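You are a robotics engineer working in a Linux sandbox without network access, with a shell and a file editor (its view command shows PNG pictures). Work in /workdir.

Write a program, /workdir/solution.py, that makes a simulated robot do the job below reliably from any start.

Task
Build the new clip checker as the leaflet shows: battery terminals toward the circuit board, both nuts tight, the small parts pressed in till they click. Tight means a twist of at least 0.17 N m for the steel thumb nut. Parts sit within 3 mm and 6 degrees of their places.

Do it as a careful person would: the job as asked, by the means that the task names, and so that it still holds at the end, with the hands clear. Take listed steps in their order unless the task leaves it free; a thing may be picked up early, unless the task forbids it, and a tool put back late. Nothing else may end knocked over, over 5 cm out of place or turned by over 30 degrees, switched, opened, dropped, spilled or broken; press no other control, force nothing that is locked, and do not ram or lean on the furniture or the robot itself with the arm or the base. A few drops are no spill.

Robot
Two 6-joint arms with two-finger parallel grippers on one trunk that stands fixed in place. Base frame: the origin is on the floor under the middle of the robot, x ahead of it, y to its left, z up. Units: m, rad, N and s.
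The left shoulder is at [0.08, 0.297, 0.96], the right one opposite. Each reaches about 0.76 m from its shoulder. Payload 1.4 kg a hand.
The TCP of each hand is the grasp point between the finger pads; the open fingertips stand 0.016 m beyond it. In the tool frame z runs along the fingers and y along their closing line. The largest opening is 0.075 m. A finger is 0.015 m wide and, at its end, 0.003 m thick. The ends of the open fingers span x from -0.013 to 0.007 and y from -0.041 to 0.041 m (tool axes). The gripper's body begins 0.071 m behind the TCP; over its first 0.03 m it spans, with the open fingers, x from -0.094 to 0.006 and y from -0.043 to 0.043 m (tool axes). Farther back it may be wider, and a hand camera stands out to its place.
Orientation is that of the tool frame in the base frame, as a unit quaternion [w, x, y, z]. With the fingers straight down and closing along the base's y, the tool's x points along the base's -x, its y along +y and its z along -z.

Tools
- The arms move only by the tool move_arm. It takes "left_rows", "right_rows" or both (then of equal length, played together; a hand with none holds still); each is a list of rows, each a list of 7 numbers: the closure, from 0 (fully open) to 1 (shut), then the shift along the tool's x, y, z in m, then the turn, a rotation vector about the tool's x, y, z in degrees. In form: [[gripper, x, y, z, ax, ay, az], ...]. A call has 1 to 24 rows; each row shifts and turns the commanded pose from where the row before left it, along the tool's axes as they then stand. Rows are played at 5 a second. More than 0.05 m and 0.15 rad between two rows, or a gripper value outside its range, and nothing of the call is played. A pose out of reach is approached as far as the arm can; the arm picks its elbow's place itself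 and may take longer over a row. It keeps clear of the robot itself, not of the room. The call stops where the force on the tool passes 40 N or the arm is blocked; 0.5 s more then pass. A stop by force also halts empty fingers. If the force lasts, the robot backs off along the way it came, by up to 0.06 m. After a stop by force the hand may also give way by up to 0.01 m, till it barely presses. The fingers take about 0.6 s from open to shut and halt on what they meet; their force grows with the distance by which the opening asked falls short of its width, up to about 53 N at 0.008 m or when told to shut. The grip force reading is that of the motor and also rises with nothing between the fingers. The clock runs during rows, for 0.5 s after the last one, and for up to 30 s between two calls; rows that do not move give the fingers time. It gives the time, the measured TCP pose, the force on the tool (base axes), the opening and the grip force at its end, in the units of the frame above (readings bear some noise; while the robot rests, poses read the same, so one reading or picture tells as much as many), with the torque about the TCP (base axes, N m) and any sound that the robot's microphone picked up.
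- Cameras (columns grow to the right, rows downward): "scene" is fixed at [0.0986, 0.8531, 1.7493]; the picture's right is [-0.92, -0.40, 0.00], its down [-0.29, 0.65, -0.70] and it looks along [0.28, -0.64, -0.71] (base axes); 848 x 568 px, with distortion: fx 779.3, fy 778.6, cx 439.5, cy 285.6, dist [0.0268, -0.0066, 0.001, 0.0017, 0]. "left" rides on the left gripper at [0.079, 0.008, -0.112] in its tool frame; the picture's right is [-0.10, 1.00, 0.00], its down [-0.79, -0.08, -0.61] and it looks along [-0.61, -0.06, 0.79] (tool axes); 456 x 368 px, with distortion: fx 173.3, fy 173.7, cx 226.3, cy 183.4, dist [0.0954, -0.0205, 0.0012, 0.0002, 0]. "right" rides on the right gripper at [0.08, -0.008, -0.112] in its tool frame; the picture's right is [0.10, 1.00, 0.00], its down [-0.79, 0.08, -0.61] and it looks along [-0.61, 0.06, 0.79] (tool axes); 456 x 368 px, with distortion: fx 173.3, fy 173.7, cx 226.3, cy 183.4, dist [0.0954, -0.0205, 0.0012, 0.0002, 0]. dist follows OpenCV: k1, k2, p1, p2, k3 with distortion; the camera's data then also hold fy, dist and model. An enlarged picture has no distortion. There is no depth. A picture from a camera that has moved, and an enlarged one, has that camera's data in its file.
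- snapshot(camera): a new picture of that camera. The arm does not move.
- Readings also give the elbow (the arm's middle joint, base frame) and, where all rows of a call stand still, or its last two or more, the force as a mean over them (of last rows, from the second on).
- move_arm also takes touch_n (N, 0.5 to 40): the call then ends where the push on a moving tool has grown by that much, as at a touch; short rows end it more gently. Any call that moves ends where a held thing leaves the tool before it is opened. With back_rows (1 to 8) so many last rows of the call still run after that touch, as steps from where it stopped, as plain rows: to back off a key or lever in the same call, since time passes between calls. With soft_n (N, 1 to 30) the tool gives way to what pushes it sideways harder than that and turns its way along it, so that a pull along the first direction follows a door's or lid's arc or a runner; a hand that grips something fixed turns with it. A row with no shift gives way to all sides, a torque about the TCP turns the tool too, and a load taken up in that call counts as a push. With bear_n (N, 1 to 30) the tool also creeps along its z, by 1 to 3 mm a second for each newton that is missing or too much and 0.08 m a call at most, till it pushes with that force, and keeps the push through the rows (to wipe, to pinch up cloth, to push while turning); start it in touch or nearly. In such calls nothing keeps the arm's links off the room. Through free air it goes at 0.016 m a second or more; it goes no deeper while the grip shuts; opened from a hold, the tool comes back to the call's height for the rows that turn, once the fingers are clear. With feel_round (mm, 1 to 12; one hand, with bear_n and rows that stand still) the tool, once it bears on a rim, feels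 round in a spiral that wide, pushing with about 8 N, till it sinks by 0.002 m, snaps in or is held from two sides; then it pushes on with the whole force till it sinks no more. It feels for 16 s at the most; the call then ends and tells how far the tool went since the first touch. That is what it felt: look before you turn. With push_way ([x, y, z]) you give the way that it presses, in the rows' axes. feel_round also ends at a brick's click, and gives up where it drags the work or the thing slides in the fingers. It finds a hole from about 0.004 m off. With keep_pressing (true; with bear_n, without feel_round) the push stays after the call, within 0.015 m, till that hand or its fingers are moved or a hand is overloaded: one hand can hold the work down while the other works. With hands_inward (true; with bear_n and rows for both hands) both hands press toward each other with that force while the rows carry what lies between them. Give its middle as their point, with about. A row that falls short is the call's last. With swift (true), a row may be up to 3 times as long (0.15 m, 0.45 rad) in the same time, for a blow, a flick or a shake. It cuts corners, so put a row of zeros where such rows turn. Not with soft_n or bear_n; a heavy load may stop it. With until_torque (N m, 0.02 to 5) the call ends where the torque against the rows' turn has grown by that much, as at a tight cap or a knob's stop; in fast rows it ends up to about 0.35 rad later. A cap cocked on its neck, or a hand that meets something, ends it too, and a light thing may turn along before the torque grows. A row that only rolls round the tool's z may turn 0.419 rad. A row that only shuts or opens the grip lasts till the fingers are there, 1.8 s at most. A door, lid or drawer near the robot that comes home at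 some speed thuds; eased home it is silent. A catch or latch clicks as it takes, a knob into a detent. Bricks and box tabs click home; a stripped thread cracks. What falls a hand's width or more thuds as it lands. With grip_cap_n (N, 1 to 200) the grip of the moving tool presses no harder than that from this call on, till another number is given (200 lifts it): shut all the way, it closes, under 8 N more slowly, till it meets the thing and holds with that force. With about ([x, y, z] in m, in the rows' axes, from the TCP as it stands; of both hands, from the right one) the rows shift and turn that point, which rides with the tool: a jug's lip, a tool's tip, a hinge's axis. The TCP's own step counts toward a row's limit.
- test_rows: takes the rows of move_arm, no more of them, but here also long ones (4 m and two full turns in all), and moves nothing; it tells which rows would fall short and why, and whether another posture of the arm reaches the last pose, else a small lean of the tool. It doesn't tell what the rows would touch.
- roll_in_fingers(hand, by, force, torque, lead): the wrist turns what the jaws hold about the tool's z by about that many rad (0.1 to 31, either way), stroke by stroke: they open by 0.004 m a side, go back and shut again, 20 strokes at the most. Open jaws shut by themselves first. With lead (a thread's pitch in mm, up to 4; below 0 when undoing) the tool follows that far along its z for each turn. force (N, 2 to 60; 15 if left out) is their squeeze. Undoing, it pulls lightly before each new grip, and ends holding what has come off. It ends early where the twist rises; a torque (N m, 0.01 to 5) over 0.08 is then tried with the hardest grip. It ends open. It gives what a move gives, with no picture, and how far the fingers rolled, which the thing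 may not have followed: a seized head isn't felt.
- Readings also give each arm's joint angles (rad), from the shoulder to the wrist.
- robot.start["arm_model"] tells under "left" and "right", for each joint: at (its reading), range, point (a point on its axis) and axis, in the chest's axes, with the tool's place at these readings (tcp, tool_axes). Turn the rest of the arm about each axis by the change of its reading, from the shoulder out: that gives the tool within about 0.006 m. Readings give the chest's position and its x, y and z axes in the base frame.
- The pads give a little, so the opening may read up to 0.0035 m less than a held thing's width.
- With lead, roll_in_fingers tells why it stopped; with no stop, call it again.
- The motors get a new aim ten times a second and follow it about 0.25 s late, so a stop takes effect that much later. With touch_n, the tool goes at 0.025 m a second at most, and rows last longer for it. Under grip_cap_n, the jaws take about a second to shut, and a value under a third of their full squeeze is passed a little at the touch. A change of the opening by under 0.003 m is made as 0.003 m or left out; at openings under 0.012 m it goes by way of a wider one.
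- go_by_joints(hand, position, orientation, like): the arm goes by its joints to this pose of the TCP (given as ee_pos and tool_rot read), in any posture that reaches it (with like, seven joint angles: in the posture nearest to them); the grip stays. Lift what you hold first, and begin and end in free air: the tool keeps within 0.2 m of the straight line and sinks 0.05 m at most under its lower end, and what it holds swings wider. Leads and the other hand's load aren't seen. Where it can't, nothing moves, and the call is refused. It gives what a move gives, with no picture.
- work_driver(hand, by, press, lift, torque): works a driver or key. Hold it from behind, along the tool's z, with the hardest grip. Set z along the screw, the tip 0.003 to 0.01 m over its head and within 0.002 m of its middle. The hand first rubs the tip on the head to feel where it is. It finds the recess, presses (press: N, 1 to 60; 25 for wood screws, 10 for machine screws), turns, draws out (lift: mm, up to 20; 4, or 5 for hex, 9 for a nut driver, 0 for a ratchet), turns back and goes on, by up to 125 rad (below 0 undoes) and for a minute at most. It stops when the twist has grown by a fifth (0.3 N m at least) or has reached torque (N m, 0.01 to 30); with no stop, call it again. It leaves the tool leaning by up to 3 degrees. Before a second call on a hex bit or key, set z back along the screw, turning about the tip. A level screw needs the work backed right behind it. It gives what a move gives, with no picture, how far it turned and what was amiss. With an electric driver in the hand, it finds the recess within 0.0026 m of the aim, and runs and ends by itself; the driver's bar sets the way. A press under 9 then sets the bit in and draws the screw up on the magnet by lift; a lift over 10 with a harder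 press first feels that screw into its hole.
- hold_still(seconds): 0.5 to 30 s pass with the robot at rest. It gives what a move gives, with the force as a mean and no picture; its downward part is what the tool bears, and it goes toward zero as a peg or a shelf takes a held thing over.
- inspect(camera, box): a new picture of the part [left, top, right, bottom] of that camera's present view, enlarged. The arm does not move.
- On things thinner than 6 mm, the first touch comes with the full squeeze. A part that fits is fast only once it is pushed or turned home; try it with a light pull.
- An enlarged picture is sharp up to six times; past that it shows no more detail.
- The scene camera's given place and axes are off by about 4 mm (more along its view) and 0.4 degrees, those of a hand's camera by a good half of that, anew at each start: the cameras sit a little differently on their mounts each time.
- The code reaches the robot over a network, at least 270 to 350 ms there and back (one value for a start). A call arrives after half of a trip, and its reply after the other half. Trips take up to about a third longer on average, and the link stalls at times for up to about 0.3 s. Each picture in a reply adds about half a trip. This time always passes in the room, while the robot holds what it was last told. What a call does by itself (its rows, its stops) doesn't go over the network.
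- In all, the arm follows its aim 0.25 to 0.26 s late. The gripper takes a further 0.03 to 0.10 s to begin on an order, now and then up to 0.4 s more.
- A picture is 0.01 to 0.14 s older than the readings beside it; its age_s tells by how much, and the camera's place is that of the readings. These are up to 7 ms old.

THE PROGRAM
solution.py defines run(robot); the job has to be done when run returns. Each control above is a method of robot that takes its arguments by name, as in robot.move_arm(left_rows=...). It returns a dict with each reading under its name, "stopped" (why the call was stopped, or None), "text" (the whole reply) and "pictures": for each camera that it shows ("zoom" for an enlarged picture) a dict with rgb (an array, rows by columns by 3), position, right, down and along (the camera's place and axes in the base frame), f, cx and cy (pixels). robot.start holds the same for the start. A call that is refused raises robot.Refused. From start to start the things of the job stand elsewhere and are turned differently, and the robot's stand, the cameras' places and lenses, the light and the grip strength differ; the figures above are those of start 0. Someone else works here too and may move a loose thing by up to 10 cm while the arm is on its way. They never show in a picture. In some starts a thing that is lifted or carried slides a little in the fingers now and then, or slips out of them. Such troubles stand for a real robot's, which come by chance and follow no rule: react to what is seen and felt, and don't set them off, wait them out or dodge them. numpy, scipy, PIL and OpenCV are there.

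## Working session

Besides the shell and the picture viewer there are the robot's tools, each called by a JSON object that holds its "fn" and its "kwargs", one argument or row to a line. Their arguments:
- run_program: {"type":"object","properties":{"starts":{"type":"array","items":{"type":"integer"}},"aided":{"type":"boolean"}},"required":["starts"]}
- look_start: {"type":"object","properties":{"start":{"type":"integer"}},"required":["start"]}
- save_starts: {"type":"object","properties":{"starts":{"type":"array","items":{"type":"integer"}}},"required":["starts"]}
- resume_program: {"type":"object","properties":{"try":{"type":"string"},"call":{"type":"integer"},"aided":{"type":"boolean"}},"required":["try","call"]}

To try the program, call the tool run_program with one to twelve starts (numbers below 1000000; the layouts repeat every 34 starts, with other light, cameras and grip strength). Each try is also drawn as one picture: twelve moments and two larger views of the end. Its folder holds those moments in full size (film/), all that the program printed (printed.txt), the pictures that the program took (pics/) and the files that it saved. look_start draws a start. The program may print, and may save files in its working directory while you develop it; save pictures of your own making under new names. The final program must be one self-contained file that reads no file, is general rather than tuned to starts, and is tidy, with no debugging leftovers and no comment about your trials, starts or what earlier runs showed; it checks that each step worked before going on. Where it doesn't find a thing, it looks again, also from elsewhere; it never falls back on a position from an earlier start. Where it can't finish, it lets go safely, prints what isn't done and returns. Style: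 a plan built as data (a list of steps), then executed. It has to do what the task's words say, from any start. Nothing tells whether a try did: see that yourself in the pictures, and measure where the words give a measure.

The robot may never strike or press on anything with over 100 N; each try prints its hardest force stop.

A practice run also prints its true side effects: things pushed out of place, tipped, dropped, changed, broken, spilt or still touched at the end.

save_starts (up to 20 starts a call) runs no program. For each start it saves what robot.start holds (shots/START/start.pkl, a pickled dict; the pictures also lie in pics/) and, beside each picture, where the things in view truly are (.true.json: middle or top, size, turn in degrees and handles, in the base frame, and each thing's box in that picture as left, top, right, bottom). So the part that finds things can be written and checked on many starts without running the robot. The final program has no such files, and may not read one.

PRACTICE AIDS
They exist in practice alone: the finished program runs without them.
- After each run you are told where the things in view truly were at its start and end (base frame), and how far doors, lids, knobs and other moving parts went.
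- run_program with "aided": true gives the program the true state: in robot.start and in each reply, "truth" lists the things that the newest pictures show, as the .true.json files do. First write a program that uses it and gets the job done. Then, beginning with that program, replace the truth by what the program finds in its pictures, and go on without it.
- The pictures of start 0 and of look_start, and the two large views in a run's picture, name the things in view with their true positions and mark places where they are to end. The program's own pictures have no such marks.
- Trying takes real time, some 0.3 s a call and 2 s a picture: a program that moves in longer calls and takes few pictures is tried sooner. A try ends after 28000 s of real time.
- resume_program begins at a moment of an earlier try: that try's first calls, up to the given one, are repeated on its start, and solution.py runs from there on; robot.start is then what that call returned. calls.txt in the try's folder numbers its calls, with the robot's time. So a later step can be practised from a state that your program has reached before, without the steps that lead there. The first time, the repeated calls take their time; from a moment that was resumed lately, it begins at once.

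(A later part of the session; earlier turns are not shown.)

```bash
cd /workdir; ls dev dev/src; wc -l dev/src/*
```

```text
dev:
__pycache__
build.py
cs.py
devtools.py
dv.py
ed.py
exp.py
fs.py
kin.py
leaflet.png
lg.sh
m1.py
m2.py
mock.py
models.py
mosaic.py
p_a.png
p_b.png
p_c.png
p_d.png
rect.py
sheet.py
sheet0.png
sheet1.png
sheet2.png
sheet3.png
sheet4.png
sol.py
src
sv.py
t1.py
t10.py
t11.py
t12.py
t13.py
t14.py
t15.py
t16.py
t17.py
t18.py
t19.py
t2.py
t20.py
t21.py
t22.py
t23.py
t24.py
t25.py
t26.py
t27.py
t28.py
t29.py
t3.py
t30.py
t31.py
t32.py
t33.py
t34.py
t35.py
t36.py
t4.py
t5.py
t6.py
t7.py
t8.py
t9.py
tr.py
v.png
vis.py
x_build.py
x_feel.py
x_fric.py
x_lim.py
x_nut.py
x_probe.py
x_survey.py
x_swing.py

dev/src:
a_geometry.py
b_shapes.py
c_pictures.py
d_arm.py
e_bench.py
f_moving.py
g_finding.py
h_grips.py
i_handling.py
j_building.py
k_plan.py
   89 dev/src/a_geometry.py
  129 dev/src/b_shapes.py
  241 dev/src/c_pictures.py
  303 dev/src/d_arm.py
  208 dev/src/e_bench.py
   98 dev/src/f_moving.py
  230 dev/src/g_finding.py
  211 dev/src/h_grips.py
  146 dev/src/i_handling.py
  163 dev/src/j_building.py
   46 dev/src/k_plan.py
 1864 total
```

```bash
cd /workdir/dev/src; cat a_* b_* c_*
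```

```text
"""Builds the clip checker with a two-armed robot.

The hand cameras are calibrated on the case, the loose parts are found by fitting their shapes to picture edges,
and the steps of PLAN are carried out one by one: look, plan a grip, move the part, and look again.
"""
import itertools
import re
from contextlib import suppress
from dataclasses import dataclass, field
from functools import cached_property, lru_cache

import cv2
import numpy as np
from scipy.optimize import least_squares
from scipy.spatial.transform import Rotation

MM = 1e-3
DEG = np.pi / 180
UP = np.array([0.0, 0.0, 1.0])
inv, norm = np.linalg.inv, np.linalg.norm


class Trouble(Exception):
    """Something did not go as planned; the step looks again and goes on from what it sees."""


class Hopeless(Exception):
    """A step cannot be done."""


# ---------------------------------------------------------------- Poses

def rot(axis, angle):
    angle = np.asarray(angle, float)
    j, k = (axis + 1) % 3, (axis + 2) % 3
    R = np.zeros(angle.shape + (3, 3))
    R[..., axis, axis] = 1
    R[..., j, j] = R[..., k, k] = np.cos(angle)
    R[..., k, j], R[..., j, k] = np.sin(angle), -np.sin(angle)
    return R


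def pose(R=np.eye(3), p=(0, 0, 0)):
    R, p = np.asarray(R, float), np.asarray(p, float)
    T = np.zeros(np.broadcast_shapes(R.shape[:-2], p.shape[:-1]) + (4, 4))
    T[..., :3, :3], T[..., :3, 3], T[..., 3, 3] = R, p, 1
    return T


def shift(x=0.0, y=0.0, z=0.0):
    return pose(p=np.stack(np.broadcast_arrays(x, y, z), -1))


def move(T, points):
    return points @ np.swapaxes(T[..., :3, :3], -1, -2) + (T[:3, 3] if T.ndim == 2 else T[..., None, :3, 3])


def unit(v):
    return v / np.maximum(norm(v, axis=-1, keepdims=True), 1e-12)


def turn_of(R):
    return Rotation.from_matrix(R[..., :3, :3]).as_rotvec()


def nudge(T, x):
    """Shifts a pose by x[:3] and turns it about its own origin by x[3:], both in the outer axes."""
    return pose(Rotation.from_rotvec(x[..., 3:]).as_matrix() @ T[..., :3, :3], T[..., :3, 3] + x[..., :3])


def offset(A, B):
    """The nudge that leads from pose A to pose B."""
    turn = turn_of(B[..., :3, :3] @ np.swapaxes(A[..., :3, :3], -1, -2))
    return np.concatenate([B[..., :3, 3] - A[..., :3, 3], turn], -1)


def swing(a, b):
    """The smallest turn that takes the direction a into b, as a rotation vector."""
    axis = np.cross(a, b)
    return unit(axis) * np.arctan2(norm(axis), a @ b)


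def grid(*axes):
    return np.stack(np.meshgrid(*axes, indexing='ij'), -1).reshape(-1, len(axes))


def deviation(shifts, turns):
    """A pose's uncertainty from millimetres and degrees, each one number or three."""
    return np.r_[np.ones(3) * shifts * MM, np.ones(3) * turns * DEG]
# ---------------------------------------------------------------- Shapes (all sizes in mm)

def turned(profile, x=0, y=0, z=0, sides=24):
    """Rings of a round body from (radius, height) pairs, listed from below outward and up."""
    a = np.arange(sides) * 2 * np.pi / sides
    return MM * np.array([np.c_[x + r * np.cos(a), y + r * np.sin(a), z + h + 0 * a] for r, h in profile])


def boxed(length, width, profile, x=0, y=0, z=0):
    """Rings of a box from (inset, height) pairs; an inset of None closes the face."""
    corners = np.array([[1, 1], [-1, 1], [-1, -1], [1, -1]])
    halves = [(0, 0) if inset is None else (length / 2 - inset, width / 2 - inset) for inset, _ in profile]
    return MM * np.array([np.c_[corners * half + (x, y), [z + h] * 4] for half, (_, h) in zip(halves, profile)])


def round_socket(outer, inner, floor, top, x, y):
    return turned([(outer, floor), (outer, top), (inner + 0.9, top), (inner, top - 1), (inner, floor)], x, y)


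def box_socket(length, width, wall, floor, top, x, y, chamfer=0.9):
    profile = [(0, floor), (0, top), (wall - chamfer, top), (wall, top - 1.1 * chamfer), (wall, floor)]
    return boxed(length, width, profile, x, y)


def block(length, width, height, foot, top=0.0, x=0):
    """A box about its middle, with chamfers at its foot and its top."""
    profile = [(None, 0), (foot, 0), (0, foot), (0, height - top)] + [(top, height)] * (top > 0) + [(None, height)]
    return boxed(length, width, profile, x, z=-height / 2)


class Shape:
    """A body made of lofted rings, as faces that hide things and edges that can be seen."""

    def __init__(self, *lofts):
        self.lofts, quads, normals, edges = lofts, [], [], []
        for rings in lofts:
            after = np.roll(rings, -1, 1)
            quad = np.stack([rings[:-1], after[:-1], after[1:], rings[1:]], 2)
            n = unit(np.cross(quad[:, :, 2] - quad[:, :, 0], quad[:, :, 3] - quad[:, :, 1]))
            border = np.zeros(rings.shape[:2] + (1,))
            border[[0, -1]] = 1
            edges.append(np.concatenate([rings, after, np.r_[n[:1], n], np.r_[n, n[-1:]], border], 2))
            edges.append(np.concatenate([rings[:-1], rings[1:], n, np.roll(n, 1, 1), 0 * border[1:]], 2))
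            quads.append(quad.reshape(-1, 4, 3))
            normals.append(n.reshape(-1, 3))
        self.quads, self.normals = np.concatenate(quads), np.concatenate(normals)
        e = np.concatenate([edge.reshape(-1, 13) for edge in edges])
        bend = np.where(e[:, 12] > 0, 0, np.sum(e[:, 6:9] * e[:, 9:12], 1))
        keep = (norm(e[:, 3:6] - e[:, :3], axis=1) > 1e-5) & (bend < 0.9999)
        self.ends, self.sides = e[keep, :6].reshape(-1, 2, 3), e[keep, 6:12].reshape(-1, 2, 3)
        self.sharp = bend[keep] < 0.8
        self.points = np.unique(self.quads.reshape(-1, 3).round(6), axis=0)
        self.low, self.high = self.points.min(0), self.points.max(0)
        self.radius = float(norm(self.points, axis=1).max())

    @cached_property
    def bulk(self):
        """Points that stand for the whole body in tests for room."""
        x, y = (np.linspace(a, b, int((b - a) / (9 * MM)) + 2) for a, b in zip(self.low[:2], self.high[:2]))
        return grid(x, y, [self.low[2], self.high[2]])

    def front_faces(self, T):
        """The faces that look toward a camera at the origin, in its axes."""
        quads, normals = move(T, self.quads), self.normals @ T[:3, :3].T
        keep = (np.sum(normals * quads[:, 0], 1) < 0) & (quads[:, :, 2].min(1) > 4 * MM)
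        return quads[keep], normals[keep]


STUD = [(6, 4), (6, 38), (3, 38), (3, 53), (2, 54), (0, 54)]
PEG = [(5.5, 4), (5.5, 10), (3, 10), (3, 16), (1.6, 19), (0, 19)]
STANDOFF = [(5.5, 4), (5.5, 10), (0, 10)]
CASE = Shape(boxed(160, 120, [(0, 0), (0, 38), (3, 38), (3, 4), (None, 4)]),
             box_socket(55.5, 35.8, 2.05, 4, 7, -35, 26, 1.35), box_socket(54, 31.7, 2.05, 4, 7, -35, -26, 1.35),
             turned(PEG, 15, 36), turned(PEG, 43, -36), turned(STANDOFF, 51, 36), turned(STANDOFF, 11, -36),
             turned(STUD, -70, 12), turned(STUD, 70, 12))
BOARD = Shape(boxed(56, 88, [(None, 0), (0, 0), (0, 2), (None, 2)]),
              turned([(3.4, 2), (3.4, 0)], -16, 36), turned([(3.4, 2), (3.4, 0)], 12, -36),
              boxed(14.8, 21.8, [(0, 2), (0, 18.6), (None, 18.6)], -13.6, 0),
              box_socket(19.8, 23.8, 1.95, 2, 7, 14, 21), round_socket(11.5, 8.45, 2, 7, 14, -14.1))
PANEL = Shape(boxed(160, 120, [(None, 0), (0, 0), (0, 3.5), (None, 3.5)]),
              *[turned([(3.55, 3.5), (3.55, 0)], x, 12) for x in (-70, 70)],
              box_socket(37.8, 35.7, 3.45, 3.5, 14.6, -25, 18), box_socket(28.75, 21.65, 2.9, 3.5, 8.6, -35, -37),
              *[round_socket(10.4, 7.45, 3.5, 8.6, 22, y) for y in (40, 12, -16)],
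              round_socket(12.45, 9.45, 3.5, 8.6, 19, -43))
BATTERY = Shape(block(46, 26, 17, 0.85, 0.85, x=-1.5),
                *[turned([(3.1, 21.5), (3.1, 24.5), (0, 24.5)], y, sides=16)[..., [2, 0, 1]] for y in (-6.3, 6.3)])
GOLD_BAND = grid([10, 21.5], [-13, 13], [-7.5, 7.5]) * MM
BALLAST = Shape(block(50, 30, 16, 0.8, 0.8))
RELAY = Shape(block(15, 19, 18, 1))
NEST = Shape(np.r_[block(30, 28, 22.6, 0.8)[:-1], boxed(11.7, 9, [(0, 11.3), (0, -1.2), (None, -1.2)])])
ROCKER_TOP = [boxed(9, 10.8, [(0, 6), (0, 6.9), (None, 6.9)], x) for x in (-4.5, 4.5)]
for half in ROCKER_TOP:
    half[1:, :, 2] += abs(half[1:, :, 0]) * 0.21
ROCKER = Shape(block(22, 15, 15, 1) - 1.5 * MM * UP, *ROCKER_TOP)
BUZZER = Shape(turned([(0, 0), (7.1, 0), (8, 1), (8, 16), (1.6, 16), (1.6, 16.2), (0, 16.2)], z=-8))
KEY = Shape(turned([(0, 0), (8, 0), (9, 1), (9, 16), (8, 17), (0, 17)], z=-8.5))
LENS = Shape(turned([(0, 0), (6.1, 0), (7, 0.9), (7, 13.8), (5.8, 16.3), (3.6, 17.4), (0, 18)], z=-9))
NUT = Shape(turned([(3.25, 0.8), (4.1, 0), (7, 0), (7, 4), (11.4, 4), (12.2, 5), (12.2, 13), (11.4, 14), (3.25, 14),
                    (3.25, 0.8)], z=-7))

# A finger's cross-sections in the tool frame: z, back x, front x, inner y and outer y from the pad.
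FINGER = np.array([[-62, -94, 8, 3.3, 27.5], [-48, -64, 7.7, 2.6, 21.8], [-33, -46.5, 7.4, 1.9, 15.7],
                   [-11, -28.2, 7, 0.75, 7.4], [16, -5.5, 6.5, 0.15, 3]])
FINGERTIP, WIDEST = 16 * MM, 75 * MM


def fingers(opening):
    lofts = []
    for side in (-1, 1):
        rings = [boxed(front - back, outer - inner, [(0, z)], (front + back) / 2,
                       side * (opening / MM + inner + outer) / 2)[0] for z, back, front, inner, outer in FINGER]
        lofts.append(np.array(rings + [np.tile(rings[-1].mean(0), (4, 1))]))
    return Shape(*lofts)


@lru_cache(None)
def hand_points(opening):
    """Points on the fingers' ends, and on the rest of the hand with its camera, for an opening in whole mm."""
    def section(z, count):
        back, front, inner, outer = (np.interp(z, FINGER[:, 0], column) for column in FINGER.T[1:])
        y = opening / 2 + np.array([inner, outer])
        return grid(np.linspace(back, front, count), np.r_[y, -y], [z])

    ends = [section(z, 5 + (16 - z) // 4) for z in (16, 13, 10, 6, 2, -3, -8, -14)]
    rest = [section(z, 9) for z in (-22, -30, -38, -46, -54, -62)]
    rest.append(grid(np.linspace(-94, 6, 10), np.linspace(-1, 1, 9) * max(43, opening / 2 + 28), [-66, -90]))
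    rest.append(grid([68, 84, 100], [-22, -8, 8, 22], [-98, -130]))
    rest.append(grid([-90, -74, -44, -14, 14, 40], [-28, 0, 28], [-112]))
    return np.concatenate(ends) * MM, np.concatenate(rest) * MM
# ---------------------------------------------------------------- Fitting shapes to pictures

def covered(points, faces):
    """Which points (camera axes) lie behind one of the faces."""
    quads, normals = (np.concatenate(part) for part in zip(*faces))
    ray, flat = points[:, :2] / points[:, 2:], quads[..., :2] / quads[..., 2:]
    low, high = flat.min(1), flat.max(1)
    i, j = np.nonzero((ray[:, :1] > low[:, 0]) & (ray[:, :1] < high[:, 0])
                      & (ray[:, 1:] > low[:, 1]) & (ray[:, 1:] < high[:, 1]))
    side, rel = np.roll(flat, -1, 1)[j] - flat[j], ray[i, None] - flat[j]
    inside = (side[..., 0] * rel[..., 1] - side[..., 1] * rel[..., 0] <= 1e-14).all(1)
    behind = np.sum(normals[j] * (points[i] - quads[j, 0]), 1) < -0.1 * MM
    return np.bincount(i[inside & behind], minlength=len(points)) > 0


class Picture:
    """An undistorted picture with its camera's pose and its colour gradients."""

    def __init__(self, rgb, f, centre, camera, white):
        self.rgb, self.f, self.centre, self.white = rgb, f, np.array(centre, float), white
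        self.size = np.array(rgb.shape[1::-1])
        tone = cv2.GaussianBlur(np.log(rgb.astype(np.float32) + 25), (0, 0), 0.9)
        self.gx, self.gy = (cv2.Sobel(tone, cv2.CV_32F, d, 1 - d, scale=1 / 8) for d in (1, 0))
        self.noise = max(float(np.median(np.sqrt(sum(self.products()[:2]))[::4, ::4])), 0.003)
        self.maps = {}
        self.stand(camera)

    def products(self):
        return [(a * b).sum(2) for a, b in ((self.gx, self.gx), (self.gy, self.gy), (self.gx, self.gy))]

    def stand(self, camera):
        self.camera, self.view, self.screens = camera, inv(camera), []

    def hide_behind(self, things):
        """Edges behind these shapes, each with its pose, are not looked for."""
        self.screens = [shape.front_faces(self.view @ T) for shape, T in things]

    def pixels(self, local):
        return local[..., :2] / local[..., 2:] * self.f + self.centre

    def project(self, points):
        return self.pixels(move(self.view, points))

    def scale(self, point):
        """Pixels per metre at a point."""
        return self.f / max(move(self.view, point)[2], 0.05)

    def on_level(self, pixel, z):
        ray = self.camera[:3, :3] @ np.r_[(pixel - self.centre) / self.f, 1]
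        return self.camera[:3, 3] + ray * (z - self.camera[2, 3]) / ray[2]

    def shows(self, point, border):
        """Whether a point is in plain view, with a border (m) round it."""
        local, rim = move(self.view, point), border * self.scale(point)
        px = self.pixels(local)
        return (local[2] > 0 and (px > rim).all() and (px < self.size - rim).all()
                and not (self.screens and covered(local[None], self.screens)[0]))

    def colour(self, points, percentile=50):
        """The colour within the outline of these points."""
        mask = np.zeros(self.rgb.shape[:2], np.uint8)
        cv2.fillConvexPoly(mask, cv2.convexHull(self.project(points).astype(np.int32)), 1)
        return np.percentile(self.rgb[mask > 0], percentile, axis=0) if mask.any() else self.white

    def tint(self, points):
        """How much redder and bluer than white the picture is there."""
        level = np.log((self.colour(points) + 10) / (self.white + 10))
        return level[::2] - level[1]

    @cached_property
    def spots(self):
        """Points over the bench where edges of several directions come together: things may lie there."""
        scale = self.scale(self.on_level(self.size / 2, MAT))
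        xx, yy, xy = self.products()
        weight = (xx + yy) / (xx + yy + (3 * self.noise) ** 2) ** 2
        xx, yy, xy = (cv2.GaussianBlur(layer * weight, (0, 0), 5.5 * MM * scale) for layer in (xx, yy, xy))
        corner = ((xx + yy) / 2 - np.hypot((xx - yy) / 2, xy)) * scale
        rows, cols = np.nonzero((corner == cv2.dilate(corner, np.ones((13, 13)))) & (corner > 120))
        return [self.on_level(np.array(px), MAT + 5 * MM) for px in zip(cols, rows)]

    def outline(self, shape, T, spacing):
        """Points along the visible edges of a shape: in its own frame, as pixels, and their normals."""
        M = self.view @ T
        ends = move(M, shape.ends)
        front = np.einsum('eki,ei->ek', shape.sides @ M[:3, :3].T, ends[:, 0] + ends[:, 1]) < 0
        use = np.nonzero(np.where(shape.sharp, front[:, 0] | front[:, 1], front[:, 0] != front[:, 1])
                         & (ends[:, :, 2].min(1) > 0.01))[0]
        flat = self.pixels(ends[use])
        along = flat[:, 1] - flat[:, 0]
        stops = np.r_[0, np.cumsum(np.minimum(norm(along, axis=1), 2000))]
        at = np.arange(spacing / 2, stops[-1], spacing)
        k = np.searchsorted(stops, at) - 1
        t = ((at - stops[k]) / (stops[k + 1] - stops[k]))[:, None]
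        own = shape.ends[use[k], 0] * (1 - t) + shape.ends[use[k], 1] * t
        local = move(M, own)
        px = self.pixels(local)
        keep = np.nonzero(((px > 3) & (px < self.size - 4)).all(1))[0]
        keep = keep[~covered(local[keep], [shape.front_faces(M)] + self.screens)]
        return own[keep], px[keep], unit(along[k[keep]])[:, ::-1] * (1, -1)

    def strength(self, across, lengthwise):
        g = np.maximum(across - 0.7 * lengthwise, 0) ** 2
        return g / (g + (2.5 * self.noise) ** 2)

    def edges_near(self, px, normal, reach):
        """Offsets and strengths of the picture's edges along each normal."""
        steps = np.arange(-reach - 1, reach + 2)
        tangent = normal[:, ::-1] * (1, -1)
        gx = gy = 0
        for aside in (-1.5, 0, 1.5):
            at = (px[:, None] + steps[:, None] * normal[:, None] + aside * tangent[:, None]).astype(np.float32)
            gx, gy = (g + cv2.remap(src, at, None, cv2.INTER_LINEAR) / 3 for g, src in ((gx, self.gx), (gy, self.gy)))
        nx, ny = normal.T[:, :, None, None].astype(np.float32)
        across, lengthwise = norm(gx * nx + gy * ny, axis=2), norm(gx * ny - gy * nx, axis=2)
        a, b, c = across[:, :-2], across[:, 1:-1], across[:, 2:]
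        value = self.strength(b, lengthwise[:, 1:-1]) * ((b >= a) & (b > c)) * (0.6 + 0.4 * b / (b + 15 * self.noise))
        place = steps[1:-1] + np.clip((c - a) / np.maximum(4 * b - 2 * a - 2 * c, 1e-9), -0.5, 0.5)
        best = np.argsort(-value, 1)[:, :min(5, reach + 1)]
        return np.take_along_axis(place, best, 1), np.take_along_axis(value, best, 1)

    @cached_property
    def directed_edges(self):
        """Edge strength in each of eight directions, from 0 to 255."""
        xx, yy, xy = self.products()
        angle = np.arange(8, dtype=np.float32)[:, None, None] * np.pi / 8
        c, s = np.cos(angle), np.sin(angle)
        across = np.maximum(xx * c * c + 2 * xy * c * s + yy * s * s, 0)
        value = self.strength(np.sqrt(across), 2.2 * np.sqrt(np.maximum(xx + yy - across, 0)))
        return [(255 * cv2.blur(layer, (3, 3))).astype(np.uint8) for layer in value]

    def slide(self, shape, T, reach, cell):
        """Slides a shape's outline by up to reach (m), in cells of so many pixels: the best worth and pose."""
        scale = self.scale(T[:3, 3])
        n = int(reach * scale / cell / 2) * 2 + 2
        if (cell, n) not in self.maps:
            maps = [cv2.blur(cv2.dilate(layer, np.ones((cell + 1 | 1,) * 2)), (cell | 1,) * 2)[::cell, ::cell]
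                    for layer in self.directed_edges]
            maps = [m - 0.5 * cv2.blur(m, (15, 15)) - 0.15 for m in np.float32(maps) / 255]
            maps = np.pad(maps, ((0, 0), (n, n + 1), (n, n + 1)))
            self.maps = {(cell, n): np.lib.stride_tricks.sliding_window_view(maps, (2 * n + 1,) * 2, (1, 2))}
        spacing = max(cell * 1.5, shape.radius * scale / 16)
        _, px, normal = self.outline(shape, T, spacing)
        way = np.round(np.arctan2(normal[:, 1], normal[:, 0]) / np.pi * 8).astype(int) % 8
        col, row = np.round(px / cell).astype(int).T
        total = self.maps[cell, n][way, row, col].sum(0) * spacing / scale / MM
        row, col = np.unravel_index(np.argmax(total), total.shape)
        return total[row, col], pose(T[:3, :3], self.on_level(
            self.project(T[:3, 3]) + (np.array([col, row]) - n) * cell, T[2, 3]))


@dataclass
class Fit:
    """A pose, the share of its visible edges that the pictures show, and the length of those edges in mm.

    slips tells by how many pixels each picture lies off, and strain how far the pose is from the expected one.
    """
    pose: np.ndarray
    share: float
    length: float
    slips: np.ndarray
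    strain: float

    @property
    def worth(self):
        return (self.share - 0.2 - 0.006 * min(self.strain, 10)) * self.length


def refine(shape, T, pictures, spread, prior=None, reaches=(8, 4, 3), slack=0.01 * MM, axes=np.eye(3), slips=0.0):
    """Fits a shape's pose to the edges in pictures.

    spread is the prior's deviation along the given axes; slack is how far each camera's aim may be off.
    """
    prior = T if prior is None else prior
    scales = np.array([picture.scale(T[:3, 3]) for picture in pictures])
    both = np.kron(np.eye(2), axes)
    stiff = np.diag(np.r_[np.zeros(6), np.repeat((slack * scales) ** -2.0, 2)])
    stiff[:6, :6] = both @ np.diag(spread ** -2.0) @ both.T
    slips = slips + np.zeros((len(pictures), 2))

    def matches(reach):
        for k, picture in enumerate(pictures):
            spacing = max(2.5, min(shape.radius * scales[k], 300) / 36)
            own, px, normal = picture.outline(shape, T, spacing)
            if len(own) > 5:
                yield k, spacing, own, px + slips[k], normal, *picture.edges_near(px + slips[k], normal, reach)

    for reach in reaches:
        found = list(matches(reach))
        for sigma, haste in zip(reach * np.array([0.5, 0.38, 0.29, 0.22]), (1.3, 1.3, 1.3, 1)):
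            H, b = stiff.copy(), stiff @ np.r_[offset(T, prior), -slips.ravel()]
            for k, _, own, px, normal, places, values in found:
                lever = own @ T[:3, :3].T
                local = move(pictures[k].view, lever + T[:3, 3])
                g = np.c_[normal, -np.sum(normal * local[:, :2] / local[:, 2:], 1)] * pictures[k].f / local[:, 2:]
                g = g @ pictures[k].view[:3, :3]
                J = np.c_[g, np.cross(lever, g), np.zeros((len(g), slips.size))]
                J[:, 6 + 2 * k:8 + 2 * k] = normal
                miss = places - np.sum((pictures[k].pixels(local) + slips[k] - px) * normal, 1)[:, None]
                like = values * np.exp(-0.5 * (miss / sigma) ** 2)
                weight = like / (like.sum(1, keepdims=True) + 0.12) / (4 * sigma ** 2)
                H += J.T @ (J * weight.sum(1)[:, None])
                b += J.T @ np.sum(weight * miss, 1)
            step = haste * np.linalg.solve(H, b)
            T, slips = nudge(T, step[:6]), slips + step[6:].reshape(-1, 2)
    seen = length = 0.0
    for k, spacing, own, _, _, places, values in matches(3):
        piece = spacing / scales[k] / MM / len(pictures)
        seen += (values * np.exp(-0.5 * (places / 1.1) ** 2)).max(1).sum() * piece
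        length += len(own) * piece
    return Fit(T, seen / max(length, 1e-9), length, slips, offset(T, prior) @ stiff[:6, :6] @ offset(T, prior))


def best_of(fits):
    return max(fits, key=lambda fit: fit.worth)


def polish(shape, fit, pictures, spread, jolt, tries, prior=None, **options):
    """Fits again from jolted poses, to get out of a match with the wrong one of two near edges."""
    prior = fit.pose if prior is None else prior
    axes = np.kron(np.eye(2), options.get('axes', np.eye(3)))
    for x in np.random.default_rng(0).normal(size=(tries, 6)) * jolt:
        start = nudge(fit.pose, axes @ x)
        fit = best_of([fit, refine(shape, start, pictures, spread, prior, slips=fit.slips, **options)])
    return fit


def locate(shape, guesses, pictures, reach, spread, keep, **options):
    """Slides each guessed pose over the pictures and refines the most promising ones. Gives the best fit."""
    first = pictures[0]
    cell = int(np.clip(round(first.scale(guesses[0][:3, 3]) * (0.7 * MM + shape.radius * 0.025)), 2, 5))
    leaders = sorted((first.slide(shape, T, reach, cell) for T in guesses), key=lambda slid: -slid[0])
    starts = []
    for worth, T in leaders[:keep * len(pictures)]:
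        slips = [(0, 0)]
        for picture in pictures[1:]:
            more, there = picture.slide(shape, T, 6 * MM, cell)
            worth += more
            slips.append(picture.project(there[:3, 3]) - picture.project(T[:3, 3]))
        starts.append((worth, T, np.array(slips)))
    return best_of(refine(shape, T, pictures, spread, reaches=(2 * cell + 3, cell + 2, 3), slips=slips, **options)
                   for _, T, slips in sorted(starts, key=lambda start: -start[0])[:keep])
```

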